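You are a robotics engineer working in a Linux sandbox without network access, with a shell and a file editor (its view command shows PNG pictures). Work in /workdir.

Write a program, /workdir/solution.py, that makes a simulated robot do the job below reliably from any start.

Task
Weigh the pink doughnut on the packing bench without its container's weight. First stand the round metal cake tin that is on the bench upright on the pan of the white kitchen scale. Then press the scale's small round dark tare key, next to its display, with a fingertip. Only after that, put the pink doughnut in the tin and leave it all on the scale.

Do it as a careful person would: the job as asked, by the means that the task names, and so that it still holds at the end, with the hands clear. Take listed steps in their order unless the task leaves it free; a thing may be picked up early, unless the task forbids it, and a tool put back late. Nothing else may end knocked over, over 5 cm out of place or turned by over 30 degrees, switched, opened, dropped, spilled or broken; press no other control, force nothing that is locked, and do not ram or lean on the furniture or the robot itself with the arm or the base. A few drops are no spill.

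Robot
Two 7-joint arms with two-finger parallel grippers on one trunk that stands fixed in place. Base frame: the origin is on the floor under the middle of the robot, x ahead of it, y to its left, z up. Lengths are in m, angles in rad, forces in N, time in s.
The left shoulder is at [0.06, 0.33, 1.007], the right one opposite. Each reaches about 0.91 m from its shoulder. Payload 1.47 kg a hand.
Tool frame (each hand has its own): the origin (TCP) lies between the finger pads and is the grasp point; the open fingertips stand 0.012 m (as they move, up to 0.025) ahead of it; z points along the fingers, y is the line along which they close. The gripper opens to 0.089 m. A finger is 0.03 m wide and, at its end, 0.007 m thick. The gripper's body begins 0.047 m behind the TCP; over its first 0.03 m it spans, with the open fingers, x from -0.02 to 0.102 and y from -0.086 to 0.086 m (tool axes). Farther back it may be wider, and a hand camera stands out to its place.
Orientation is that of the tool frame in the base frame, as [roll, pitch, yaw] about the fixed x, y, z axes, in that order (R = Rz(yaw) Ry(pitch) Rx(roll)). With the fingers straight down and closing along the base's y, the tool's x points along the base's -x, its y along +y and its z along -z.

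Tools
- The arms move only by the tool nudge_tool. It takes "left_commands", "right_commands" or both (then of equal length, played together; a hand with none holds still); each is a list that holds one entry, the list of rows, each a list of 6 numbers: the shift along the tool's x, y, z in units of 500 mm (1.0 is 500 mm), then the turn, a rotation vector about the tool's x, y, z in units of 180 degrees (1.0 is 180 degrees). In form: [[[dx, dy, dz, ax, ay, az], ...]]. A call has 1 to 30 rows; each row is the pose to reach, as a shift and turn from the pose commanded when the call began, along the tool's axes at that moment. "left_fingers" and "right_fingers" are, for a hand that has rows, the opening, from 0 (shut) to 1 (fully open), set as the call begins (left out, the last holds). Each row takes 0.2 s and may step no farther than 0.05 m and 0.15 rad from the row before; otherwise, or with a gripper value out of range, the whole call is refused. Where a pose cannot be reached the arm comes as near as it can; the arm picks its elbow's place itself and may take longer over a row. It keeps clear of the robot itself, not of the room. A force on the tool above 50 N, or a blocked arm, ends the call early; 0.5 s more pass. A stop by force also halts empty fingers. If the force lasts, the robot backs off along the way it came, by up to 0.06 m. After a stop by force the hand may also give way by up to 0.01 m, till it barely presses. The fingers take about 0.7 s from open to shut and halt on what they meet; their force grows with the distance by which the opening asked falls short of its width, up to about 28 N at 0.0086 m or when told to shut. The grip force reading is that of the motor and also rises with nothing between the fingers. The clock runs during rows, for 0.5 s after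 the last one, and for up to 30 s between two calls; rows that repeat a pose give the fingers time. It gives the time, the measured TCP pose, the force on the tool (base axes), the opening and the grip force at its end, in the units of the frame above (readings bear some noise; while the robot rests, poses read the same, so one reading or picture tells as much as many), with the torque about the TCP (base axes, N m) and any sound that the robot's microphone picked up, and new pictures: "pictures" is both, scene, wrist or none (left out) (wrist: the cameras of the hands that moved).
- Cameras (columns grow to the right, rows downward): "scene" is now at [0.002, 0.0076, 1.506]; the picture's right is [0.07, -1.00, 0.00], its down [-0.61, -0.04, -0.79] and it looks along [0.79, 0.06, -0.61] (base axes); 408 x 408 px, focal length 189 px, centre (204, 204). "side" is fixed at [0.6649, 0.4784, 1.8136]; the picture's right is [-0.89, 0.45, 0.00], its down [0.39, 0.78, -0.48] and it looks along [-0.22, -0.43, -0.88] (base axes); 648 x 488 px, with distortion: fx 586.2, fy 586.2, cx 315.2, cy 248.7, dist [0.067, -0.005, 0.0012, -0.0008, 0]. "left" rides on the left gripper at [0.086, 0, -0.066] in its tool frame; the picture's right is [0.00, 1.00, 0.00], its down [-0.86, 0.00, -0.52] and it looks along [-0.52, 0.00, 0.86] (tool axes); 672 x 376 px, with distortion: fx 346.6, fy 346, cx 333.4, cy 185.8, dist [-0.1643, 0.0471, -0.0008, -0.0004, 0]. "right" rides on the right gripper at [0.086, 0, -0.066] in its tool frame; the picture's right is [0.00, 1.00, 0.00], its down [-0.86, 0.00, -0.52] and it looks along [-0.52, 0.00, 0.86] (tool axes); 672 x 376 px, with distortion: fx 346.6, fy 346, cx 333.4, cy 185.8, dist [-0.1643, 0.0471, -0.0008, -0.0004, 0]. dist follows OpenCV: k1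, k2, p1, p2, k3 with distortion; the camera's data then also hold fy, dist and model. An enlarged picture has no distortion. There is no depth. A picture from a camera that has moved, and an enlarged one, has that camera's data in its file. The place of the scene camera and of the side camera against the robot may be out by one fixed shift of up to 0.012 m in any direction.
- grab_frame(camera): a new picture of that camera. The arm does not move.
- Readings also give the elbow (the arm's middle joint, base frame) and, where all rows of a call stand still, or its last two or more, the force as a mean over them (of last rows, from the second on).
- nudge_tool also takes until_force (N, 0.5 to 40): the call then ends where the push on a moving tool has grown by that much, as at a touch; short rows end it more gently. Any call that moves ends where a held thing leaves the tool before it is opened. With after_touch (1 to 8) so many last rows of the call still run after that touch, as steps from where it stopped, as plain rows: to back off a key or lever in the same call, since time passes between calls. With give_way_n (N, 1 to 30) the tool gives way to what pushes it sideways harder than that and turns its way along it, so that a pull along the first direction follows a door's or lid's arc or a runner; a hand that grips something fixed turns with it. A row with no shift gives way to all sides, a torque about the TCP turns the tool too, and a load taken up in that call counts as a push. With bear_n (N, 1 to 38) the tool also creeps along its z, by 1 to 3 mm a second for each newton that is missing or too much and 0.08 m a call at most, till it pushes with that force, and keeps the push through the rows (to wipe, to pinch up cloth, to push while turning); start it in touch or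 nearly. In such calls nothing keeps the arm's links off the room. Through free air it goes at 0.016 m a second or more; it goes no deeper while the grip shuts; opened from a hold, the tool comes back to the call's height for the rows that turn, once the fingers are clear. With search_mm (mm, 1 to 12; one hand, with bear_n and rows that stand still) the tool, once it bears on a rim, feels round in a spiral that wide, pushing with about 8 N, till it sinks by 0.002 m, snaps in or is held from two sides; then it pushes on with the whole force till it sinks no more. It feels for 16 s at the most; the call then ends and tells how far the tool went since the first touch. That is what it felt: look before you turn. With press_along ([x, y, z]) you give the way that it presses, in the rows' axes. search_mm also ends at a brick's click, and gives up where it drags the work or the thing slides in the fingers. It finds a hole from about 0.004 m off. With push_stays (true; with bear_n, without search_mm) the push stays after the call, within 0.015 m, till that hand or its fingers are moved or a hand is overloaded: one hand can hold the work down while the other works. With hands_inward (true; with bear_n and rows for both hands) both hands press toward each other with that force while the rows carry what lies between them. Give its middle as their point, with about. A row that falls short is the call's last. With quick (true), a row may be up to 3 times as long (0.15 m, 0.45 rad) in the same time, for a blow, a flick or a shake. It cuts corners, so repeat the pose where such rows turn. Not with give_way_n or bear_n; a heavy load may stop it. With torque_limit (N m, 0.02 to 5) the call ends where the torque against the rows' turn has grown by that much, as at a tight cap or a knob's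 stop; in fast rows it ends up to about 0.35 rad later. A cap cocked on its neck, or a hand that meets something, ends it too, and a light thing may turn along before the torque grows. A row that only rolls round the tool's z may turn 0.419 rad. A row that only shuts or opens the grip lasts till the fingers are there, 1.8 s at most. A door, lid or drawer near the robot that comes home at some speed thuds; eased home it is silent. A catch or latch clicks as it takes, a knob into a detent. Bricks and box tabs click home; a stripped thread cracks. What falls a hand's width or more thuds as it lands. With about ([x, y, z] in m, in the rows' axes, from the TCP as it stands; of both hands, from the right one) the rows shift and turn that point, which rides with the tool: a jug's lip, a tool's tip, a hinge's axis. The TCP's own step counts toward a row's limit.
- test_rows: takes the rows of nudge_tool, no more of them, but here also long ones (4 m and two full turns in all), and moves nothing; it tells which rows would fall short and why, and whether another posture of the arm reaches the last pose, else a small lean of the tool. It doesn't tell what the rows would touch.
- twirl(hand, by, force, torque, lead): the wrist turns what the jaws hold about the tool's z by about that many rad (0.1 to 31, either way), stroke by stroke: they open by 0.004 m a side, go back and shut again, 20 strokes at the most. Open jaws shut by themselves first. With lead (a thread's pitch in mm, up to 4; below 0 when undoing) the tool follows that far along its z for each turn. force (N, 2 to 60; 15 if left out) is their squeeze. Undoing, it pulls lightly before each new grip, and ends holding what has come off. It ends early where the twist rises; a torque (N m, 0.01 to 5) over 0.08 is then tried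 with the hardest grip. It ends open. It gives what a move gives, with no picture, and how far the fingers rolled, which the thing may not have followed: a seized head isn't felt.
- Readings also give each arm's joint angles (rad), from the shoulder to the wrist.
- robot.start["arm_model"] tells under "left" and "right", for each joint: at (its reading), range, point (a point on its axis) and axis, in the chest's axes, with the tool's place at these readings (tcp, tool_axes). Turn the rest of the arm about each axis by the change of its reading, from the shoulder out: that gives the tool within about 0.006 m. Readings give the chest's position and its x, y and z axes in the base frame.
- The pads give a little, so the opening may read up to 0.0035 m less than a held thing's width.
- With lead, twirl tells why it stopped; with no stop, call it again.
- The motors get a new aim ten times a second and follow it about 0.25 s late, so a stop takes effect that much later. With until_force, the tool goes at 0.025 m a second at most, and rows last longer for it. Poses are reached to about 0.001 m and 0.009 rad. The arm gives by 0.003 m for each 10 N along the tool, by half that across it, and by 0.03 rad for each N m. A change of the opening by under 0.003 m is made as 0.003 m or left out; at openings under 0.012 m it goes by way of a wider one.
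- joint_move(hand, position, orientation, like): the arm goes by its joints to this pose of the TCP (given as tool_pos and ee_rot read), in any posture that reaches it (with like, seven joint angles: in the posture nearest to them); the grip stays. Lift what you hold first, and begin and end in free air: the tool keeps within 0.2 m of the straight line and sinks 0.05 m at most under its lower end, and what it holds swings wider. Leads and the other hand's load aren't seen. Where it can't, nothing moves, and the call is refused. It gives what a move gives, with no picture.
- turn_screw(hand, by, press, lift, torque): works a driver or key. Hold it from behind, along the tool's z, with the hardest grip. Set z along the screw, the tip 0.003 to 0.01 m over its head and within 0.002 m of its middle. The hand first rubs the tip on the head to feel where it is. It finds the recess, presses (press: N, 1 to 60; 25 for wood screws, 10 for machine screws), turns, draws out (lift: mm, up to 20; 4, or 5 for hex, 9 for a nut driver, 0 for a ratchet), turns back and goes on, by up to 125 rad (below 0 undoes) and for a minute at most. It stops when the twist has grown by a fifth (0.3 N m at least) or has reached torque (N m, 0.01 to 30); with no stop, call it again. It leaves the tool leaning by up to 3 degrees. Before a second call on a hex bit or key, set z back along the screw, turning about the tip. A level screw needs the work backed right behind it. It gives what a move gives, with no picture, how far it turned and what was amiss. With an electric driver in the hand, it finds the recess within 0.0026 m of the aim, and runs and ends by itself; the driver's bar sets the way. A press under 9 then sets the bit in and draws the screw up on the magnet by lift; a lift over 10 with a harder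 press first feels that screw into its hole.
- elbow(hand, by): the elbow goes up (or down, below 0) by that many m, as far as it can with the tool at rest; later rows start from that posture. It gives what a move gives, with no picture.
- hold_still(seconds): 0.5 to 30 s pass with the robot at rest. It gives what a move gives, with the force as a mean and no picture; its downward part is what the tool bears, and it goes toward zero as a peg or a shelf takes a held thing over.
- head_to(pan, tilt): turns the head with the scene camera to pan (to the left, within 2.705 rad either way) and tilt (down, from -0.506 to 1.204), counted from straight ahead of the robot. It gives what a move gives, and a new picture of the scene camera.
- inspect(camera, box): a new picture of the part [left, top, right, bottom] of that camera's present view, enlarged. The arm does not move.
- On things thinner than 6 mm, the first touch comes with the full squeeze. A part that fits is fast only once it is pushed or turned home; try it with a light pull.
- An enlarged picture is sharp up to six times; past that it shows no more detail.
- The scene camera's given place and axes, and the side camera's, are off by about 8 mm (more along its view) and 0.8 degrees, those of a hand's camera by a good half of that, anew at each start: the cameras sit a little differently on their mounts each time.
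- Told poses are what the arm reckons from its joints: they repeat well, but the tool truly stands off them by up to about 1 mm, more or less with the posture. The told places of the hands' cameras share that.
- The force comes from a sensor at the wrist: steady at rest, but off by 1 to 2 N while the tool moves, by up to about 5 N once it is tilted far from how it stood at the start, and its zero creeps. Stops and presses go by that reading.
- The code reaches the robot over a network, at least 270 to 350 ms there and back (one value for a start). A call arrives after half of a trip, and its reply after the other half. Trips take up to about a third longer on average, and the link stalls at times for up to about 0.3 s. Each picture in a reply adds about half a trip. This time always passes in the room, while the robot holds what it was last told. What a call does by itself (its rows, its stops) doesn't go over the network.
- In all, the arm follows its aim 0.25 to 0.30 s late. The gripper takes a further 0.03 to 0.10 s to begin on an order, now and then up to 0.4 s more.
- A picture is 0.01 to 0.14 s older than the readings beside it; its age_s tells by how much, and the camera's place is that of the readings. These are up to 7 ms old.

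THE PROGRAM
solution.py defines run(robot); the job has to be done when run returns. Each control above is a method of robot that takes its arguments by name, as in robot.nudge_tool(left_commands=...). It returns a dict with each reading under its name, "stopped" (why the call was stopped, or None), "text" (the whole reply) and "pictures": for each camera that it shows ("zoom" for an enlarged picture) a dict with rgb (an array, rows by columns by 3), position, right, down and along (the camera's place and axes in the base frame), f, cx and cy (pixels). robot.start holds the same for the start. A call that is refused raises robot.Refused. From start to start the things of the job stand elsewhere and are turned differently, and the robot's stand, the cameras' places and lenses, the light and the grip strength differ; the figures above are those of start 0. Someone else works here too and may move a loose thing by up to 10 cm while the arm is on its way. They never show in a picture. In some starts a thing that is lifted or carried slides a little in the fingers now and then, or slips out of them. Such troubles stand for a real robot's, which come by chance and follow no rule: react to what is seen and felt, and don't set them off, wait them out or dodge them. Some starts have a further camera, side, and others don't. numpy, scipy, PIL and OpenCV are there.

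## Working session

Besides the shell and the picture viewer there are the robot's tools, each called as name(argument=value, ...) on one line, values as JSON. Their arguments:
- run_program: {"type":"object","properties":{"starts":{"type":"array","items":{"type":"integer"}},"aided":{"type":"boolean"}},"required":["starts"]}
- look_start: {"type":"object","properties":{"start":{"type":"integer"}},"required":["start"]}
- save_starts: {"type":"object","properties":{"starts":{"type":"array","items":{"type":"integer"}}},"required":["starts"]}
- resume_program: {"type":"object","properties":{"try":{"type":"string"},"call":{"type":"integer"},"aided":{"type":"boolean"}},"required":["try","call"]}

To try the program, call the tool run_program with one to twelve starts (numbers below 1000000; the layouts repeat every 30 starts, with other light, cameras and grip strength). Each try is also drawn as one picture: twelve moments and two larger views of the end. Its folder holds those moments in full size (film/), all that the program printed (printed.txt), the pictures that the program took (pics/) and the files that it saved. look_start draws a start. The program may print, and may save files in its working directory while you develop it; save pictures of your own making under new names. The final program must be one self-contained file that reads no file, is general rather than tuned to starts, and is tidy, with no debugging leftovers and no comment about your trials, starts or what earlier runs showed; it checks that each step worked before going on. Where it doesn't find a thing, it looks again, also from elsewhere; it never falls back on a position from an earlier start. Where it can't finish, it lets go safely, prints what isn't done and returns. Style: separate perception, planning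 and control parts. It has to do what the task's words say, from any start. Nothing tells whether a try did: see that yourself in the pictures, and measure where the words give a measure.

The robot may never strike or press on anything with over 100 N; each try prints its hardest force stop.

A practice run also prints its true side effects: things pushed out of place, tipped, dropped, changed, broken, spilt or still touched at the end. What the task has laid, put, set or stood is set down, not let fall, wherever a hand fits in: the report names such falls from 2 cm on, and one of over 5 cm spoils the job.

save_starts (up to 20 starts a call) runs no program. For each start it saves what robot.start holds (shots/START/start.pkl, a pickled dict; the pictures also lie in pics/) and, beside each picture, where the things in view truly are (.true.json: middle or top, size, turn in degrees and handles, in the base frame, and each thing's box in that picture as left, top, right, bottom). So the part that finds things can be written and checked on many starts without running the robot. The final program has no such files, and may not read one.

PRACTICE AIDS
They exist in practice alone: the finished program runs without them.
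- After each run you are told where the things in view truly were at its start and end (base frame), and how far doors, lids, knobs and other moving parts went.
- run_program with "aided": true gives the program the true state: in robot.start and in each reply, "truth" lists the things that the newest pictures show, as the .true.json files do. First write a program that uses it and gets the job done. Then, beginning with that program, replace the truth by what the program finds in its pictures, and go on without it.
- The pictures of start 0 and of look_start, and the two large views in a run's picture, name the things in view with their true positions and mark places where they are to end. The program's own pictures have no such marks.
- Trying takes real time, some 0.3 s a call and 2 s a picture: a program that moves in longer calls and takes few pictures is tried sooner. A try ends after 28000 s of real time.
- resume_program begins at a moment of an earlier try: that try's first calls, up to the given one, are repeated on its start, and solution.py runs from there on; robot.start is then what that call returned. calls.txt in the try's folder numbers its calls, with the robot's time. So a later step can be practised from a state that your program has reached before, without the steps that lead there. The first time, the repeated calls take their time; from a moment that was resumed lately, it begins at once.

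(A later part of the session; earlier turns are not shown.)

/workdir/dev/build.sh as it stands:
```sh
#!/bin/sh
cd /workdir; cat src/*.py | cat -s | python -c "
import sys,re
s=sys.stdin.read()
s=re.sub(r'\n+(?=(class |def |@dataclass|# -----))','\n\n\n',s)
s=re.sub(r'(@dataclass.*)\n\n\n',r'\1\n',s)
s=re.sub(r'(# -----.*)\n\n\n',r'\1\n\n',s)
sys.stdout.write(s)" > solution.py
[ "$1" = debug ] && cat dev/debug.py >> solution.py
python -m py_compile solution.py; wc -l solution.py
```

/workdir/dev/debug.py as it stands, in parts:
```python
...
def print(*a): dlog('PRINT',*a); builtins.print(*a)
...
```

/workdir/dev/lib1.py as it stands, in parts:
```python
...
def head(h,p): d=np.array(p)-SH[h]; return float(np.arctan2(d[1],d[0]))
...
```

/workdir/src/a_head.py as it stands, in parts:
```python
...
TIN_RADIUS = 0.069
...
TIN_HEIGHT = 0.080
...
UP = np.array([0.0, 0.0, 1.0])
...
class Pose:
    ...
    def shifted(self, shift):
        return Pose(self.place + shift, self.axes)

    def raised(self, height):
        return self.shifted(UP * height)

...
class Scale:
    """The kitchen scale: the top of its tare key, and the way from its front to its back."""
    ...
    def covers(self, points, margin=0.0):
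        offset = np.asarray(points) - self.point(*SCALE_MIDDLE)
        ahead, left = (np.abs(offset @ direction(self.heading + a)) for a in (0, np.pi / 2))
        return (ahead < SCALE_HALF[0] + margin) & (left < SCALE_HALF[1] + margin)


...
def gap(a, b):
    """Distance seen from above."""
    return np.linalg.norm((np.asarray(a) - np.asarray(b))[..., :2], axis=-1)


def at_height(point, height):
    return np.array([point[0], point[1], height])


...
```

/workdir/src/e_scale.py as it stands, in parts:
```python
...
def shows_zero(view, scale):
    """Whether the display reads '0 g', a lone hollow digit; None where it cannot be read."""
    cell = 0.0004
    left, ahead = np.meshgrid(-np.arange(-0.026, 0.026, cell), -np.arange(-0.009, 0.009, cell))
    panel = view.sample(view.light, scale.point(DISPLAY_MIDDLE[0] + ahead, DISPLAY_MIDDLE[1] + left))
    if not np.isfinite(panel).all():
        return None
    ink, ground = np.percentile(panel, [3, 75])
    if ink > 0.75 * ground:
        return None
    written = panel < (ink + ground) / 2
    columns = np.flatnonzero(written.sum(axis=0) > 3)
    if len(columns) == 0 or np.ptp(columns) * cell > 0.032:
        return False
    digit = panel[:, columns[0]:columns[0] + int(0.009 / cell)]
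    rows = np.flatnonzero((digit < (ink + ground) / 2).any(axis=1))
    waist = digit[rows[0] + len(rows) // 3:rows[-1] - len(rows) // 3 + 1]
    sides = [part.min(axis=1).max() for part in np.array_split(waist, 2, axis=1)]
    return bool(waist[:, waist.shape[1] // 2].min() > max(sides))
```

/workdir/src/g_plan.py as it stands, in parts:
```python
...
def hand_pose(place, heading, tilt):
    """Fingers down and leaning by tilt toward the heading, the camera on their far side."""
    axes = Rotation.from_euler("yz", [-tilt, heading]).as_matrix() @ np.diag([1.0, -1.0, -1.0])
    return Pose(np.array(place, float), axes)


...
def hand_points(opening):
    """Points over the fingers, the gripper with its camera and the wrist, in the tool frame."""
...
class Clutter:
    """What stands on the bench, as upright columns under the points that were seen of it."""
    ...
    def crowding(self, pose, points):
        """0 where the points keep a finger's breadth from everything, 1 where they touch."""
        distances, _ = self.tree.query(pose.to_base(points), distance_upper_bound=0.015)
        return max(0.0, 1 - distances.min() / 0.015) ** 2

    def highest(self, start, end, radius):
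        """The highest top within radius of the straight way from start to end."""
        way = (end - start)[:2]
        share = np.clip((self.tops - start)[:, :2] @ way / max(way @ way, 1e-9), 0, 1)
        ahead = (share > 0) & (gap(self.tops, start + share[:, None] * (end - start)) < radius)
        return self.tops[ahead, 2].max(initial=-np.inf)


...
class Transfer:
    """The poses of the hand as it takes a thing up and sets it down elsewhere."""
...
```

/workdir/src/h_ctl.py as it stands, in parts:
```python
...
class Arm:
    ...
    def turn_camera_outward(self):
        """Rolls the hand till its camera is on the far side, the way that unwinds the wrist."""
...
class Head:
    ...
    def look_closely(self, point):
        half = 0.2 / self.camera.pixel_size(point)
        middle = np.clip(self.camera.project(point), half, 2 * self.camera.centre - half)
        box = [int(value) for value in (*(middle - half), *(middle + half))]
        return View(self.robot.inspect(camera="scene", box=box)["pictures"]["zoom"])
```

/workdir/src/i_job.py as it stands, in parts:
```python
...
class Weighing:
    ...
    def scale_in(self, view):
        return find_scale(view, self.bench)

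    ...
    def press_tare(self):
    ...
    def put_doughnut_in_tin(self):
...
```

```bash
cd /workdir; cat src/i_job.py
```

```text
# --------------------------------------------------------------------------------- the job

class Weighing:
    """Looks at the scale, does the first step that is still open, and looks again."""

    MOST_ROUNDS = 14
    BENCH_RANGE = (0.6, 1.05)

    def __init__(self, robot):
        self.robot = robot
        self.arms = [Arm(robot, name) for name in HANDS]
        self.head = Head(robot)
        self.busy = set(self.arms)      # the arms that are not parked
        self.bench = None               # the height of its top
        self.scale = self.tin = self.doughnut = None
        self.scale_from_head = None
        self.failed_headings = []
        self.tin_on_pan = self.tared = self.doughnut_in_tin = self.weight_shown = False

    def run(self):
        for arm in self.arms:
            arm.turn_camera_outward()
        lost = True
        for _ in range(self.MOST_ROUNDS):
            try:
                if lost:
                    self.search()
                    lost = False
                self.check_scale()
                if not self.tin_on_pan:
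                    self.stand_tin_on_pan()
                elif not self.doughnut_in_tin:
                    self.put_doughnut_in_tin() if self.tared else self.press_tare()
                else:
                    break
            except NotFound as trouble:
                print(f"Cannot see {trouble}.")
                if lost:
                    break
                lost = True
            except Setback as trouble:
                print(f"Setback: {trouble}.")
        for arm in list(self.busy):
            with suppress(Setback):
                self.park(arm)
        self.report()

    def report(self):
        steps = {"the tin is not on the pan": self.tin_on_pan,
                 "the scale is not tared": self.tared,
                 "the doughnut is not in the tin": self.doughnut_in_tin,
                 "the display shows no weight": self.weight_shown}
        undone = [text for text, done in steps.items() if not done]
        print("Not done: " + "; ".join(undone) + "." if undone else
              "Done: the doughnut lies in the tin on the tared scale.")

    # Getting about

    def travel(self, arm, goal, opening=None):
        """To the goal, at a height that clears the tin even where it stands on the scale."""
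        safe = self.bench + 0.165 if self.bench else -np.inf
        if gap(arm.aim.place, goal.place) < 0.012:
            return arm.move(goal, opening=opening)
        way = [arm.reach.leaning(pose.raised(safe - pose.place[2]))
               for pose in (arm.aim, goal) if pose.place[2] < safe]
        arm.move(*way, goal, opening=opening)

    def park(self, arm):
        self.travel(arm, arm.reach.parked())
        self.busy.discard(arm)

    def arm_for(self, *points):
        """The arm that has least far to stretch, with the other one out of its way."""
        def stretch(arm):
            return max(gap(point, arm.reach.shoulder) for point in points) - 0.02 * (arm in self.busy)
        arm = min(self.arms, key=stretch)
        for other in self.busy - {arm}:
            self.park(other)
        self.busy.add(arm)
        return arm

    @staticmethod
    def first_workable(arm, plans, poses_of, thing):
        for plan in plans[:6]:
            if arm.can_follow(poses_of(plan)):
                return plan
        raise Setback(f"{thing} is out of reach")

    # Looking

    def tin_in(self, view):
        return find_tin(view, self.bench + TIN_HEIGHT - 0.025, self.bench + TIN_HEIGHT + 0.045)

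    def doughnut_in(self, view):
        return find_doughnut(view, self.bench - 0.025, self.bench + 0.08)

    def scale_in(self, view):
        return find_scale(view, self.bench)

    def search(self):
        """Sweeps the hands' cameras over the room till they have seen all three things."""
        ahead = 0.7 * direction(self.robot.start["head pan, tilt"][0])
        first = [np.maximum(arm.reach.outward * arm.reach.heading(ahead), -0.35) for arm in self.arms]
        sweeps = [(first, 0.85), ((-0.35, -0.35), 0.55), ((0.3, 0.3), 0.85), ((1.0, 1.0), 0.85),
                  ((0.6, 0.6), 0.55), ((-0.2, -0.2), 1.0)]
        views = []
        for arm in sorted(self.arms, key=lambda arm: arm not in self.busy):
            if self.bench:
                self.park(arm)
        for headings, tilt in sweeps:
            for arm, heading in zip(self.arms, headings):
                self.busy.add(arm)
                with suppress(Setback):
                    arm.move(arm.reach.perch(arm.reach.outward * heading, tilt), opening=FULL_OPENING)
            views += [arm.look() for arm in self.arms]
            missing = self.pick_out(views)
            if not missing:
                self.head.turn_to(self.scale.key)
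                return
        raise NotFound(missing)

    def pick_out(self, views):
        """Takes the things' places from the views; returns the name of one that none shows."""
        def nearest(find, place_of=lambda found: found):
            seen = [(found, view) for view in views for found in [find(view)] if found is not None]
            return min(seen, key=lambda pair: gap(place_of(pair[0]), pair[1].origin), default=[None])[0]

        low, high = self.BENCH_RANGE
        doughnut = nearest(lambda view: find_doughnut(view, low, high))
        if doughnut is None:
            return "the pink doughnut"
        rim = (self.bench or doughnut[2] - DOUGHNUT_TUBE) + TIN_HEIGHT
        tin = nearest(lambda view: find_tin(view, rim - 0.04, rim + 0.05))
        if tin is None:
            return "the cake tin"
        bench = self.bench or tin[2] - TIN_HEIGHT
        scale = nearest(lambda view: find_scale(view, bench), lambda found: found.key)
        if scale is None:
            return "the scale"
        self.doughnut, self.tin, self.scale, self.bench = doughnut, tin, scale, bench
        return None

    def look_for(self, arm, point, distance, find, thing):
        """Looks down on the point, then from other places round it, till find sees the thing."""
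        heading = arm.reach.heading(point)
        for ahead, left, higher in ((0, 0, 0), (-0.04, 0, 0.09), (0, 0.1, 0.06), (0, -0.1, 0.06)):
            spot = point + ahead * direction(heading) + left * direction(heading + np.pi / 2)
            self.travel(arm, arm.reach.looking_at(spot, distance + higher), FULL_OPENING)
            view = arm.look()
            found = find(view)
            if found is not None:
                return found, view
        raise NotFound(thing)

    def scan(self, arm, point, distance, find, thing):
        """The thing's place, and points on what stands round it."""
        views = []
        for pose in arm.reach.scanning(point, distance):
            self.travel(arm, pose, FULL_OPENING)
            views.insert(0, arm.look())
        found = find(views[0])
        if found is None:
            found, _ = self.look_for(arm, point, distance + 0.03, find, thing)
        return found, standing_points(views, self.bench)

    def check_scale(self):
        """Sees from above where the scale is, what is on it and what it shows."""
        if self.tared and not self.doughnut_in_tin:
            arm = self.arm_for(self.doughnut, self.scale.pan)
        else:
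            arm = self.arm_for(self.scale.pan if self.tin_on_pan else self.tin, self.scale.pan)
        spot = self.scale.point(0.06, 0.04)
        self.scale, view = self.look_for(arm, spot, 0.33, self.scale_in, "the scale")
        if gap(spot, self.scale.point(0.06, 0.04)) > 0.04:
            spot = self.scale.point(0.06, 0.04)
            self.scale, view = self.look_for(arm, spot, 0.33, self.scale_in, "the scale")
        tin, doughnut = self.tin_in(view), self.doughnut_in(view)
        self.tin = self.tin if tin is None else tin
        self.doughnut = self.doughnut if doughnut is None else doughnut
        self.tin_on_pan = (tin is not None and gap(tin, self.scale.pan) < 0.013
                           and abs(tin[2] - TIN_HEIGHT - self.scale.pan[2]) < 0.011)
        self.doughnut_in_tin = (tin is not None and doughnut is not None
                                and gap(doughnut, tin) < 0.04 and doughnut[2] < tin[2] - 0.02)
        zero = shows_zero(view, self.scale)
        self.weight_shown = self.doughnut_in_tin and not zero
        doughnut_on_scale = doughnut is not None and self.scale.covers(doughnut, 0.03)
        if not doughnut_on_scale and (not self.tin_on_pan or zero is False):
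            self.tared = False
        if not self.tin_on_pan:
            self.scale_from_head = self.scale_in(self.head.look_closely(self.scale.key))

    # The tin

    def stand_tin_on_pan(self):
        arm = self.arm_for(self.tin, self.scale.pan)
        between = self.tin + (self.scale.pan - self.tin) * min(0.4, 0.11 / gap(self.tin, self.scale.pan))
        self.tin, tops = self.scan(arm, at_height(between, self.bench), 0.4, self.tin_in, "the cake tin")
        clutter = Clutter(tops[gap(tops, self.tin) > TIN_RADIUS + 0.008], self.bench)
        plans = tin_transfers(arm.reach, self.tin, self.scale.pan, clutter)
        plan = self.first_workable(arm, plans, Transfer.poses, "the tin")
        plan = self.grip_tin(arm, plan)
        try:
            release = self.carry_tin(arm, plan)
        except Setback:
            self.give_up_tin(arm, plan)
            raise
        self.set_down_tin(arm, release)
        self.tin, self.tin_on_pan = self.scale.pan + UP * TIN_HEIGHT, True

    def grip_tin(self, arm, plan):
        """Corrects the plan by a close look at the rim, and shuts the fingers on the wall."""
        self.travel(arm, plan.hover, TIN_OPENING)
        planned, seen = self.tin, self.tin_in(arm.look())
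        self.tin = planned if seen is None else seen
        if seen is None or gap(seen, planned) > 0.012:
            raise Setback("the tin is no longer where it was")
        shift = seen - planned
        plan = replace(plan, grasp=plan.grasp.shifted(shift), lifted=plan.lifted.shifted(shift))
        arm.move(plan.grasp.raised(0.045))
        if arm.feel(plan.grasp, 4.0, 0.008):
            arm.move(plan.hover)
            raise Setback("the fingers met something on the way down to the tin's wall")
        arm.set_fingers(0.0)
        if not self.holds_tin(arm):
            self.let_go(arm, TIN_OPENING)
            raise Setback("the fingers did not close on the tin's wall")
        return plan

    @staticmethod
    def holds_tin(arm):
        return 0.002 < arm.opening < 0.02

    def hanging_tin(self, arm, expected):
        """Where the rim of the held tin is, seen by the camera of the hand that holds it."""
        rim = fit_rim(arm.look(), expected, 0.012)
        if not self.holds_tin(arm) or rim.support < 0.15:
            raise Setback("the tin has slipped in the fingers")
        return rim.centre

    def carry_tin(self, arm, plan):
        """Lifts the tin and brings it over the pan; returns the pose in which it will stand."""
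        in_hand = plan.grasp.to_tool(self.tin)
        arm.move(plan.lifted, stride=0.015)
        in_hand = arm.pose.to_tool(self.hanging_tin(arm, arm.pose.to_base(in_hand)))
        arm.move(plan.over, stride=0.025)
        rim = self.hanging_tin(arm, arm.pose.to_base(in_hand))
        self.follow_scale()
        shift = at_height(self.scale.pan - rim, 0.0)
        if gap(shift, 0) > 0.004:
            arm.move(arm.aim.shifted(shift), stride=0.02)
        return arm.aim.raised(plan.release.place[2] - arm.aim.place[2])

    def follow_scale(self):
        """Moves the scale's known place by as much as the head's camera has seen it move."""
        before, now = self.scale_from_head, self.scale_in(self.head.look_closely(self.scale.key))
        if before is not None and now is not None and gap(before.pan, now.pan) > 0.008:
            self.scale = Scale(self.scale.key + now.key - before.key,
                               self.scale.heading + now.heading - before.heading)
            self.scale_from_head = now

    def set_down_tin(self, arm, pose):
        self.lower_to_contact(arm, pose, 2.5, SCALE_HEIGHT + 0.01)
        self.let_go(arm, TIN_OPENING)

    def give_up_tin(self, arm, plan):
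        """Stands a tin that is still held back where it was, and takes the hand away."""
        self.tin = arm.pose.to_base(plan.grasp.to_tool(self.tin))
        with suppress(Setback):
            arm.set_fingers(0.0)
            if self.holds_tin(arm):
                arm.move(plan.lifted, stride=0.02)
                self.lower_to_contact(arm, plan.grasp, 2.5, 0.01)
        self.let_go(arm, TIN_OPENING)

    @staticmethod
    def lower_to_contact(arm, pose, force, beyond):
        """Feels down to the pose and a bit beyond; returns how far over it the hand stopped.

        A stop that comes early counts only once it has come twice at the same height.
        """
        last = np.inf
        for _ in range(3):
            arm.feel(pose.raised(-beyond), force)
            height = arm.pose.place[2] - pose.place[2]
            if height < 0.004 or abs(height - last) < 0.002:
                break
            last = height
            arm.move(arm.aim.raised(0.003))
        return arm.pose.place[2] - pose.place[2]

    @staticmethod
    def let_go(arm, opening):
        arm.set_fingers(opening)
        arm.move(*(arm.reach.leaning(arm.aim.raised(height)) for height in (0.035, 0.07)), stride=0.02)

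    # The tare key

    def press_tare(self):
        arm = self.arm_for(self.scale.key)
        clutter = Clutter(rim_points(self.tin), self.bench)
        press = self.first_workable(arm, key_presses(arm.reach, self.scale, clutter),
                                    lambda pose: [pose], "the tare key")
        heading, tilt = heading_and_tilt(press)
        over = hand_pose(self.scale.key, heading, CAMERA_TILT)
        over = arm.reach.leaning(over.shifted(-over.axes @ (CAMERA_PLACE + 0.21 * CAMERA_AXIS)))
        self.travel(arm, over, 0.0)
        planned, seen = self.scale, self.scale_in(arm.look())
        if seen is None or gap(seen.key, planned.key) > 0.012:
            raise Setback("the scale is no longer where it was")
        self.scale = seen
        press = key_press(seen.key, heading, tilt)
        arm.move(press.raised(0.05), press.raised(0.012))
        height = self.lower_to_contact(arm, press, 4.0, 0.008)
        arm.move(press.raised(0.05), over)
        if not -0.007 < height < 0.004:
            raise Setback("the fingertip did not meet the tare key")
        for _ in range(2):
            self.robot.hold_still(seconds=1.5)
            self.tared = bool(shows_zero(arm.look(), self.scale))
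            if self.tared:
                return
        raise Setback("the display did not go to zero")

    # The doughnut

    def put_doughnut_in_tin(self):
        arm = self.arm_for(self.doughnut, self.scale.pan)
        tin = at_height(self.tin, self.scale.pan[2] + TIN_HEIGHT)
        self.doughnut, tops = self.scan(arm, self.doughnut, 0.28, self.doughnut_in, "the pink doughnut")
        tops = tops[gap(tops, self.doughnut) > DOUGHNUT_RADIUS + 0.003]
        clutter = Clutter(np.vstack([tops, rim_points(tin), scale_points(self.scale)]), self.bench)
        plans = doughnut_transfers(arm.reach, self.doughnut, tin, clutter, self.failed_headings)
        plan = self.first_workable(arm, plans, Transfer.poses, "the doughnut")
        plan = self.grip_doughnut(arm, plan)
        try:
            self.carry_doughnut(arm, plan, tin)
        except Setback:
            self.give_up_doughnut(arm, plan)
            raise
        self.release_doughnut(arm)

    def grip_doughnut(self, arm, plan):
        """Corrects the plan by a close look, feels for the bench and squeezes the doughnut."""
        self.travel(arm, plan.hover, FULL_OPENING)
        planned, seen = self.doughnut, self.doughnut_in(arm.look(empty=False))
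        self.doughnut = planned if seen is None else seen
        if seen is None or gap(seen, planned) > 0.015:
            raise Setback("the doughnut is no longer where it was")
        heading, tilt = heading_and_tilt(plan.grasp)
        swing = plan.grasp.axes[:, 2] * (fingertip_reach(DOUGHNUT_OPENING) - fingertip_reach(FULL_OPENING))
        grasp = doughnut_grasp(seen, heading, tilt)
        lowest = FINGER_HALF_WIDTH * np.sin(tilt) + fingertip_reach(FULL_OPENING) * np.cos(tilt)
        touch = Pose(at_height(grasp.place + swing, seen[2] - DOUGHNUT_TUBE + lowest), grasp.axes)
        arm.move(touch.raised(0.035))
        arm.settle(touch.raised(0.035))
        if self.lower_to_contact(arm, touch, 2.0, 0.005) > 0.006:
            self.failed_headings.append(heading)
            arm.move(plan.hover)
            raise Setback("the fingers met something on the way down round the doughnut")
        arm.move(arm.aim.shifted(UP * 0.0015 - swing))
        arm.set_fingers(DOUGHNUT_OPENING)
        return replace(plan, grasp=arm.aim, lifted=plan.lifted.shifted(at_height(seen - planned, 0.0)))

    @staticmethod
    def look_past_doughnut(arm):
        view = arm.look(empty=False)
        doughnut = held_doughnut(view, arm.pose)
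        if doughnut is None:
            raise Setback("the doughnut is not in the fingers")
        view.hidden |= doughnut
        return view

    def carry_doughnut(self, arm, plan, tin):
        """Lifts the doughnut, makes sure of the tin under it, and lowers it in."""
        arm.move(plan.lifted, stride=0.035)
        self.look_past_doughnut(arm)
        arm.move(plan.over, stride=0.03)
        rim = fit_rim(self.look_past_doughnut(arm), tin, 0.012, free_height=False)
        if rim.support < 0.25:
            raise Setback("the tin is no longer where it was")
        _, inside = over_and_in(arm.reach, rim.centre)
        arm.move(inside.raised(0.05).toward(plan.over, 0.3), inside.raised(0.015), stride=0.015)
        if arm.feel(inside, 3.0):
            arm.move(arm.aim.raised(0.002))

    def release_doughnut(self, arm):
        arm.set_fingers(0.082)
        self.let_go(arm, FULL_OPENING)

    def give_up_doughnut(self, arm, plan):
        """Lays a doughnut that is still held back where it was, and takes the hand away."""
        self.doughnut = at_height(arm.pose.place, self.doughnut[2])
        with suppress(Setback):
            arm.move(arm.reach.leaning(arm.aim.raised(plan.over.place[2] - arm.aim.place[2])))
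            self.look_past_doughnut(arm)
            arm.move(plan.lifted, plan.grasp.raised(0.02), stride=0.03)
            self.lower_to_contact(arm, plan.grasp, 2.0, 0.002)
            self.doughnut = arm.pose.to_base(DOUGHNUT_IN_HAND)
            arm.set_fingers(0.082)
        self.let_go(arm, FULL_OPENING)


def run(robot):
    Weighing(robot).run()
```

```bash
cd /workdir; ls runs/015_start1; cat runs/015_start1/log.txt | cut -c1-260
```

```text
007_search.pkl
008_search.pkl
009_search.pkl
012_look_for.pkl
013_check_scale.pkl
015_scan.pkl
017_scan.pkl
019_scan.pkl
022_grip_tin.pkl
027_hanging_tin.pkl
029_hanging_tin.pkl
030_follow_scale.pkl
035_look_for.pkl
038_press_tare.pkl
043_press_tare.pkl
046_look_for.pkl
048_scan.pkl
050_scan.pkl
052_scan.pkl
055_grip_doughnut.pkl
061_look_past_doughnut.pkl
063_look_past_doughnut.pkl
070_look_for.pkl
calls.txt
film
film.png
log.txt
pics
printed.txt
solution.py
1 1.7 l turn_camera_outward 4 [0.3129, 0.0711, 1.2448] F [0.5, 0.0, 0.3] w 0.0887   
2 3.4 l turn_camera_outward 4 [0.312, 0.0713, 1.2449] F [0.3, 0.0, 0.5] w 0.0887   
3 5.2 r turn_camera_outward 4 [0.2831, -0.6628, 1.1987] F [0.3, 0.2, 0.1] w 0.0887   
4 7.2 r turn_camera_outward 4 [0.2826, -0.6627, 1.1995] F [0.4, -0.1, 0.3] w 0.0887   
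5 9.5 l move<search 7 [0.4639, 0.1817, 1.2175] F [-0.2, 0.3, -0.4] w 0.0887   
6 13.8 r move<search 13 [0.4648, -0.1837, 1.2168] F [0.2, -0.7, 0.0] w 0.0887   
7 pic 007_search
   ## round cake tin ([0.67, -0.33, 0.89], 0, 0.0, None)
   ## doughnut ([0.77, 0.06, 0.866], None, None, 0.883)
   ## kitchen scale ([0.59, -0.06, 0.859], 0, -90.0, None)
8 pic 008_search
    find_doughnut [0.7746 0.0612 0.8566]
    find_doughnut [0.7778 0.0676 0.8528]
    find_tin [ 0.6732 -0.3401  0.9127]
    find_tin [ 0.6689 -0.3303  0.928 ]
    find_scale (array([ 0.5024, -0.1097,  0.869 ]), np.float64(0.1))
    find_scale (array([ 0.5028, -0.1153,  0.869 ]), np.float64(0.2))
9 pic 009_search
10 22.2 l move<travel<park 7 [0.4778, 0.435, 1.2164] F [0.2, 0.3, -0.3] w 0.0887   
11 24.1 r move<travel<look_for 5 [0.5288, -0.0927, 1.0961] F [0.3, -0.3, -0.2] w 0.0887   
12 pic 012_look_for
    find_scale (array([ 0.5032, -0.1147,  0.869 ]), np.float64(0.5))
    find_tin [ 0.6695 -0.329   0.9308]
    find_doughnut None
    shows_zero True
13 pic 013_check_scale
    find_scale None
14 29.5 r move<travel<scan 6 [0.6475, -0.2563, 1.1478] F [0.4, -0.4, -0.2] w 0.0887   
15 pic 015_scan
16 31.7 r move<travel<scan 2 [0.6353, -0.1871, 1.1475] F [0.7, 0.1, 0.4] w 0.0887   
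17 pic 017_scan
18 34.0 r move<travel<scan 2 [0.6066, -0.2285, 1.1471] F [0.0, -0.1, -0.5] w 0.0887   
19 pic 019_scan
    find_tin [ 0.669  -0.3289  0.9297]
    tin_transfers [array([0. , 0.5]), array([0. , 0.5])]
20 test {}
21 39.9 r move<travel<grip_tin 7 [0.6662, -0.394, 0.9885] F [0.5, -0.2, 0.5] w 0.038   
22 pic 022_grip_tin
    find_tin [ 0.6703 -0.3298  0.9305]
23 42.0 r move<grip_tin<stand_tin_on_pan 1 [0.6675, -0.3944, 0.9629] F [0.3, -0.1, 0.1] w 0.038   
24 44.9 r feel<grip_tin<stand_tin_on_pan 6 [0.6674, -0.3942, 0.9187] F [0.1, -0.2, 0.0] w 0.038   
25 46.8 r set_fingers<grip_tin<stand_tin_on_pan 3 [0.6675, -0.3946, 0.919] F [0.1, -0.5, 0.1] w 0.0095   
26 48.4 r move<carry_tin<stand_tin_on_pan 3 [0.6675, -0.3946, 0.9618] F [0.2, -0.1, -1.5] w 0.0095   
27 pic 027_hanging_tin
   ## round cake tin ([0.671, -0.33, 0.934], 1, -1.0, None)
    fit_rim (array([ 0.6712, -0.3306,  0.9749]), np.float64(0.33))
28 53.4 r move<carry_tin<stand_tin_on_pan 12 [0.6335, -0.1187, 0.9607] F [0.2, -0.4, -1.4] w 0.0095   
29 pic 029_hanging_tin
   ## round cake tin ([0.608, -0.059, 0.933], 1, 25.0, None)
    fit_rim (array([ 0.6084, -0.06  ,  0.9739]), np.float64(0.31))
30 pic 030_follow_scale
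    find_scale (array([ 0.5094, -0.1079,  0.869 ]), np.float64(358.1))
31 57.9 r feel<lower_to_contact<set_down_tin 19 [0.6335, -0.1187, 0.937] F [0.6, -0.1, 0.3] w 0.0095 stopped in row 10 (right hand): the force on the tool changed by as much as was asked; the commanded pose now lies on the row's line, as far along as the tool 
32 59.6 r set_fingers<let_go<set_down_tin 3 [0.6335, -0.1187, 0.937] F [0.3, -0.4, 0.1] w 0.0376   
33 61.4 r move<let_go<set_down_tin 4 [0.6335, -0.1187, 1.0071] F [0.5, -0.1, -0.4] w 0.0376   
34 63.6 r move<travel<look_for 5 [0.5283, -0.0908, 1.0948] F [0.2, -0.3, 0.1] w 0.0887   
35 pic 035_look_for
   ## round cake tin ([0.608, -0.06, 0.908], 0, 26.0, None)
    find_scale (array([ 0.5034, -0.1148,  0.869 ]), np.float64(0.7))
    find_tin [ 0.6074 -0.0597  0.9474]
    find_doughnut None
    shows_zero False
    key_presses [array([0.45, 0.54]), array([0.3 , 0.54])]
36 test {}
37 67.3 r move<travel<press_tare 4 [0.468, -0.1323, 0.9781] F [0.2, -0.4, 0.1] w 0.0   
38 pic 038_press_tare
    find_scale (array([ 0.5037, -0.1148,  0.869 ]), np.float64(0.1))
39 70.0 r move<press_tare 3 [0.5032, -0.1147, 0.9082] F [0.1, -0.7, -0.2] w 0.0   
40 72.2 r feel<lower_to_contact<press_tare 7 [0.5035, -0.1143, 0.8973] F [0.3, -0.9, 1.9] w 0.0 stopped in row 7 (right hand): the force on the tool changed by as much as was asked; the commanded pose now lies on the row's line, as far along as the tool got cl
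41 73.9 r move<press_tare 4 [0.4676, -0.133, 0.9768] F [0.3, -0.5, -0.6] w 0.0   
43 pic 043_press_tare
    shows_zero True
44 80.8 r move<travel<park 11 [0.4782, -0.4359, 1.2162] F [0.2, 0.0, 0.1] w 0.0   
45 84.4 l move<travel<look_for 13 [0.5338, -0.0517, 1.0969] F [-0.1, 0.3, -0.4] w 0.0887   
46 pic 046_look_for
    find_scale (array([ 0.5043, -0.1119,  0.869 ]), np.float64(0.4))
    find_tin [ 0.608  -0.058   0.9483]
    find_doughnut [0.7735 0.0641 0.865 ]
    shows_zero True
47 89.0 l move<travel<scan 7 [0.7579, 0.0321, 1.0459] F [-0.2, 0.5, -0.8] w 0.0887   
48 pic 048_scan
49 92.0 l move<travel<scan 2 [0.7819, 0.0987, 1.0441] F [0.0, 0.5, -0.6] w 0.0887   
50 pic 050_scan
51 94.4 l move<travel<scan 2 [0.737, 0.0772, 1.0435] F [0.1, 0.5, -0.8] w 0.0887   
52 pic 052_scan
    find_doughnut [0.7695 0.0624 0.8664]
    doughnut_transfers [array([-0.36,  0.55]), array([-0.51,  0.55])]
53 test {}
54 100.9 l move<travel<grip_doughnut 5 [0.7671, 0.0628, 0.9205] F [-0.1, 0.1, -0.5] w 0.0887   
55 pic 055_grip_doughnut
    find_doughnut [0.7698 0.0609 0.8675]
56 103.0 l move<grip_doughnut<put_doughnut_in_tin 1 [0.7692, 0.061, 0.9042] F [-0.2, 0.1, -1.0] w 0.0887   
57 106.7 l feel<lower_to_contact<grip_doughnut 14 [0.7695, 0.0612, 0.8686] F [-0.4, 0.4, 0.0] w 0.0887 stopped in row 14 (left hand): the force on the tool changed by as much as was asked; the commanded pose now lies on the row's line, as far along as the tool
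58 108.0 l move<grip_doughnut<put_doughnut_in_tin 1 [0.7668, 0.0616, 0.8741] F [-0.2, 0.2, -0.7] w 0.0887   
59 110.3 l set_fingers<grip_doughnut<put_doughnut_in_tin 3 [0.7671, 0.0615, 0.875] F [-0.3, 0.4, -0.2] w 0.0736   
60 112.1 l move<carry_doughnut<put_doughnut_in_tin 4 [0.7671, 0.0624, 1.0054] F [-0.1, 0.4, -1.3] w 0.0733   
61 pic 061_look_past_doughnut
   ## doughnut ([0.773, 0.06, 0.989], None, None, 1.009)
    held_doughnut (376, 672)
62 115.1 l move<carry_doughnut<put_doughnut_in_tin 7 [0.6083, -0.0565, 1.0073] F [0.4, 0.7, -0.5] w 0.0733   
63 pic 063_look_past_doughnut
   ## doughnut ([0.605, -0.056, 0.987], None, None, 1.02)
    held_doughnut (376, 672)
    fit_rim (array([ 0.6097, -0.0598,  0.946 ]), np.float64(0.59))
64 117.9 l move<carry_doughnut<put_doughnut_in_tin 6 [0.6098, -0.06, 0.9311] F [0.5, 0.4, -0.7] w 0.0733   
65 120.0 l feel<carry_doughnut<put_doughnut_in_tin 6 [0.6094, -0.0605, 0.9166] F [0.1, 0.3, 0.2] w 0.0733   
66 121.8 l set_fingers<release_doughnut<put_doughnut_in_tin 3 [0.6093, -0.0605, 0.9166] F [0.2, 0.1, 0.3] w 0.0824   
67 123.5 l set_fingers<let_go<release_doughnut 3 [0.6093, -0.0605, 0.9165] F [0.3, 0.1, 0.2] w 0.0887   
68 125.5 l move<let_go<release_doughnut 4 [0.6094, -0.06, 0.9866] F [0.3, 0.1, 0.0] w 0.0887   
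69 127.6 l move<travel<look_for 5 [0.5336, -0.0463, 1.0949] F [0.0, 0.3, -0.8] w 0.0887   
70 pic 070_look_for
   ## doughnut ([0.601, -0.055, 0.889], None, None, 0.905)
    find_scale (array([ 0.5041, -0.1119,  0.869 ]), np.float64(0.8))
    find_tin [ 0.6079 -0.0579  0.9493]
    find_doughnut [ 0.6017 -0.0515  0.8882]
    shows_zero False
71 132.6 l move<travel<park 13 [0.4756, 0.4362, 1.2154] F [0.0, 0.2, -0.4] w 0.0887   
PRINT Done: the doughnut lies in the tin on the tared scale.
bench 0.8480472354291987
```

View /workdir/runs/015_start1/film.png

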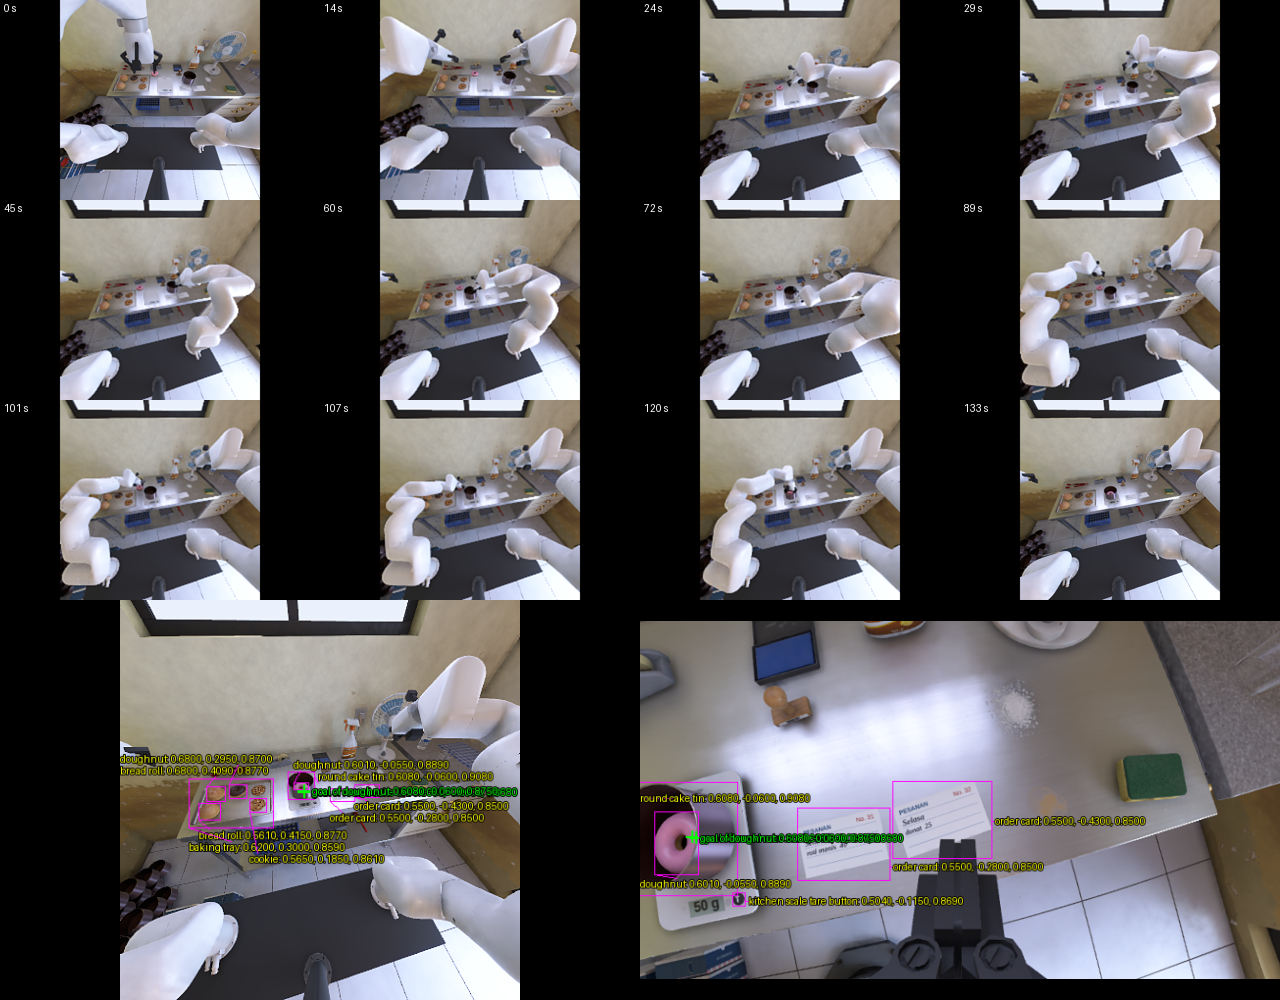

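```bash
cd /workdir; cat dev/ev.py dev/data.py dev/t4.py dev/t7.py dev/tile.py; grep -l -i "fall short" -r runs/*/printed.txt runs/*/calls.txt | head; grep -h -i "short" runs/00*/printed.txt | head -10 | cut -c1-400; sed -n 18,24p runs/015_start1/calls.txt | cut -c1-500
```

```text
import sys,time; sys.path.insert(0,'/workdir/dev')
from data import *
src=''.join(open(f).read() for f in sorted(glob.glob('/workdir/src/*.py')))
import types; M=types.ModuleType('M'); sys.modules['M']=M; exec(compile(src,'M','exec'),M.__dict__); from M import *
np.set_printoptions(precision=2,suppress=True,linewidth=170)
def hpose(d): h=d['hand']; return Pose(np.array(d['last'][h+'_tool_pos']),Rotation.from_euler('xyz',d['last'][h+'_ee_rot']).as_matrix())
def mkview(d,mount=None):
    if d['hand'] is None: return View(d['pic'])
    return View(d['pic'],mount,hpose(d),d['last'][d['hand']+'_gripper_width'])
def name(d): return os.path.basename(d['file'])[3:-4]
def truths(d):
    T=d['truth']; return (np.array(T['round cake tin']['centre'])+[0,0,.04],np.array(T['doughnut']['centre'])+[0,0,.0005],np.array(T['kitchen scale tare button']['handles'][0]),np.radians(T['kitchen scale']['yaw']+90))
import glob, pickle, numpy as np, os
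def load(pat):
    for f in sorted(glob.glob(pat)):
        d=pickle.load(open(f,'rb')); d['file']=f
        p=np.array(d['pic']['position']); d['hand']=None
        for h in('left','right'):
            if np.linalg.norm(p-d['last'][h+'_tool_pos'])<0.12: d['hand']=h
        if 'kitchen scale' not in d['truth']: d['truth']['kitchen scale']=dict(yaw=d['truth']['kitchen scale pan']['yaw'])
        yield d
RUNS=sorted(glob.glob('/workdir/runs/01[34]_*'))+['/workdir/runs/012_start42','/workdir/runs/011_start12']
from ev import *
from collections import defaultdict
mounts=pickle.load(open('mounts.pkl','rb'))
S=defaultdict(list); miss=[]
for r in RUNS:
    MM={h:Mount() for h in HANDS}; hist={h:[] for h in HANDS}
    for d in load(r+'/[0-9]*.pkl'):
        h=d['hand']
        if h is None: continue
        nm=name(d)
        if d['last'][h+'_gripper_width']>0.0886: MM[h].learn(d['pic'],hpose(d)); hist[h].append(MM[h].error*1000)
        if nm in('dngrip','dnup','dnover','dnin','tinup','tinover'): continue
        v=mkview(d,MM[h]); tin,dn,key,yaw=truths(d)
        a=find_tin(v,(0.7,1.15)); b=find_doughnut(v,(0.65,1.1)); c=find_scale(v,0.85)
        S['tin '+nm].append(None if a is None else np.r_[(a.centre-tin)*1000,a.support])
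        S['dn '+nm].append(None if b is None else np.r_[(b.centre-dn)*1000,b.support])
        z=None if c is None else shows_zero(v,c)
        S['key '+nm].append(None if c is None else np.r_[(c.key-key)[:2]*1000,np.degrees((c.heading-yaw+np.pi)%(2*np.pi)-np.pi),{None:-1,True:1,False:0}[z]])
        if nm.startswith('survey') and (a is None or b is None or c is None) or nm.startswith('key') and c is None or nm=='key2' and not z: print('miss',d['file'][14:],a is None,b is None,c is None,z)
    for h in HANDS:
        if (r,h) in mounts: print(r[-12:],h[0],hist[h][0],hist[h][-1],'scene',mounts[r,h][:3]*1000)
for k in sorted(S):
    v=np.array([x for x in S[k] if x is not None])
    if len(v): print(k.ljust(17),f'{len(v)}/{len(S[k])}','mean',v.mean(0).round(1),'min',v.min(0).round(1),'max',v.max(0).round(1))
from ev import *
from collections import defaultdict
S=defaultdict(list)
for r in RUNS:
    MM={h:Mount() for h in HANDS}
    for d in load(r+'/*.pkl'):
        h=d['hand']; nm=name(d); tin,dn,key,yaw=truths(d)
        if h is None:
            if 'nezoom' in nm:
                c=find_scale(mkview(d),0.85); S[nm].append(None if c is None else np.r_[(c.key-key)[:2]*1000,np.degrees((c.heading-yaw+np.pi)%(2*np.pi)-np.pi)])
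            continue
        if d['last'][h+'_gripper_width']>0.0886: MM[h].learn(d['pic'],hpose(d))
        v=mkview(d,MM[h]); H=hpose(d)
        if nm in('tinup','tinover'):
            for fh in(0,1):
                a=fit_rim(v,tin+[0.003,-0.003,0.003*fh],0.008,fh); S[nm+str(fh)].append(np.r_[H.axes.T@(a.centre-tin)*1000,a.support*10])
            S['rel '+nm].append(np.r_[(tin-H.place)@np.array([np.cross(H.axes[:,1],-UP),H.axes[:,1],UP]).T*1000])
        m=held_doughnut(v,H); S['held '+nm].append(None if m is None else [m.sum()])
        if nm=='dnover':
            v.hidden|=m; a=fit_rim(v,tin+[0.003,-0.003,0],0.010,False); S[nm].append(np.r_[(a.centre-tin)*1000,a.support*10])
            a=find_tin(v,0.93,0.97); S[nm+' find'].append(None if a is None else (a-tin)*1000)
        if nm.startswith('survey'):
            a=find_tin(v,0.7,1.15); S[nm+' find'].append(None if a is None else (a-tin)*1000)
for k in sorted(S):
    v=np.array([x for x in S[k] if x is not None])
    if len(v): print(k.ljust(17),f'{len(v)}/{len(S[k])}','mean',v.mean(0).round(1),'min',v.min(0).round(1),'max',v.max(0).round(1))
import cv2, sys, numpy as np
out=sys.argv[1]; cols=int(sys.argv[2]); ims=[cv2.imread(f) for f in sys.argv[3:]]
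H=max(i.shape[0] for i in ims); W=max(i.shape[1] for i in ims)
ims=[cv2.copyMakeBorder(i,0,H-i.shape[0],0,W-i.shape[1],0) for i in ims]
for i,f in zip(ims,sys.argv[3:]): cv2.putText(i,'/'.join(f.split('/')[-3:]).replace('runs/','').replace('pics/','')[:-4],(4,14),0,0.45,(0,255,255),1)
while len(ims)%cols: ims.append(np.zeros_like(ims[0]))
cv2.imwrite(out,np.vstack([np.hstack(ims[i:i+cols]) for i in range(0,len(ims),cols)]))
runs/003_start0/printed.txt
{'stopped': None, 'text': 'left hand would fall short: row 2 (row 2: the arm is stretched; short by 0.169 m and 0.0 rad; no clear posture reaches the last pose from here)', 'left hand would fall short': 'row 2 (row 2: the arm is stretched; short by 0.169 m and 0.0 rad; no clear posture reaches the last pose from here)', 'truth': [{'name': 'round cake tin', 'centre': [0.67, -0.28, 0.89], 'size': [0
18 34.0 s nudge_tool
19 34.4 s grab_frame
20 37.6 s test_rows
21 39.9 s nudge_tool
22 40.4 s grab_frame
23 42.0 s nudge_tool
24 44.9 s nudge_tool
```

```bash
cd /workdir; python - <<'E'
import re
def sub(f,a,b,n=1):
    s=open(f).read(); assert s.count(a)>=1,(f,a); open(f,'w').write(s.replace(a,b) if n==0 else s.replace(a,b,n))
J='src/i_job.py'
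sub(J,'''        for arm in self.arms:
            arm.turn_camera_outward()
        lost = True
''','''        for arm in self.arms:
            with suppress(Setback):
                arm.turn_camera_outward()
        lost = True
''')
sub(J,'''                elif not self.doughnut_in_tin:
                    self.put_doughnut_in_tin() if self.tared else self.press_tare()
                else:
                    break
''','''                elif self.doughnut_in_tin:
                    break
                elif not self.tared:
                    self.press_tare()
                else:
                    self.put_doughnut_in_tin()
''')
sub(J,"except Setback as trouble:\n                print","except (Setback, self.robot.Refused) as trouble:\n                print")
sub(J,'''        shift = seen - planned
        plan = replace(plan, grasp=plan.grasp.shifted(shift), lifted=plan.lifted.shifted(shift))
''','''        shift, rise = seen - planned, 0.0
        if not self.scale.covers(seen, TIN_RADIUS):
            rise = seen[2] - TIN_HEIGHT - self.bench
            self.bench += rise
            self.scale = replace(self.scale, key=self.scale.key + UP * rise)
        plan = Transfer(plan.hover, plan.grasp.shifted(shift), plan.lifted.shifted(at_height(shift, rise)),
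                        plan.over.raised(rise), plan.release.raised(rise))
''')
sub(J,'''        before, now = self.scale_from_head, self.scale_in(self.head.look_closely(self.scale.key))
        if before is not None and now is not None and gap(before.pan, now.pan) > 0.008:
''','''        before, doubt = (self.scale_from_head, 0.01) if self.scale_from_head else (self.scale, 0.03)
        now = self.scale_in(self.head.look_closely(self.scale.key))
        if now is not None and gap(before.pan, now.pan) > doubt:
''')
sub(J,'''            self.scale = Scale(self.scale.key + now.key - before.key,
''','''            self.scale = Scale(self.scale.key + at_height(now.key - before.key, 0.0),
''')
sub('src/e_scale.py',"if len(columns) == 0 or np.ptp(columns) * cell > 0.032:","if len(columns) < 4 or np.ptp(columns) * cell > 0.032:")
E
dev/build.sh debug; cd dev; python - <<'E'
from ev import *
c=Clutter(np.zeros((0,3)),0.85); print(c.crowding(hand_pose([.6,0,.9],0,.5),hand_points(0)),c.highest(np.array([.6,0,.9]),np.array([.6,.2,.9]),.07))
E
cat > /workdir/dev/brief.py <<'E'
import sys,glob,re
for r in sorted(glob.glob('/workdir/runs/'+sys.argv[1]+'_*')):
    try: L=open(r+'/log.txt').read().split('\n')
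    except Exception: print(r,'no log'); continue
    calls=[l for l in L if re.match(r'\d+ \d',l)]
    print(r.split('/')[-1],calls[-1].split()[:2],L[-2][:12],'|',' | '.join(l[6:150] for l in L if l.startswith(('PRINT','EXC')) and 'Done: the' not in l))
    for l in calls:
        if 'stopped' in l and 'as much as was asked' not in l or ('stopped' in l and 'lower_to' not in l): print('      ',l[:260])
E
```

```text
1366 solution.py
0.0 -inf
```

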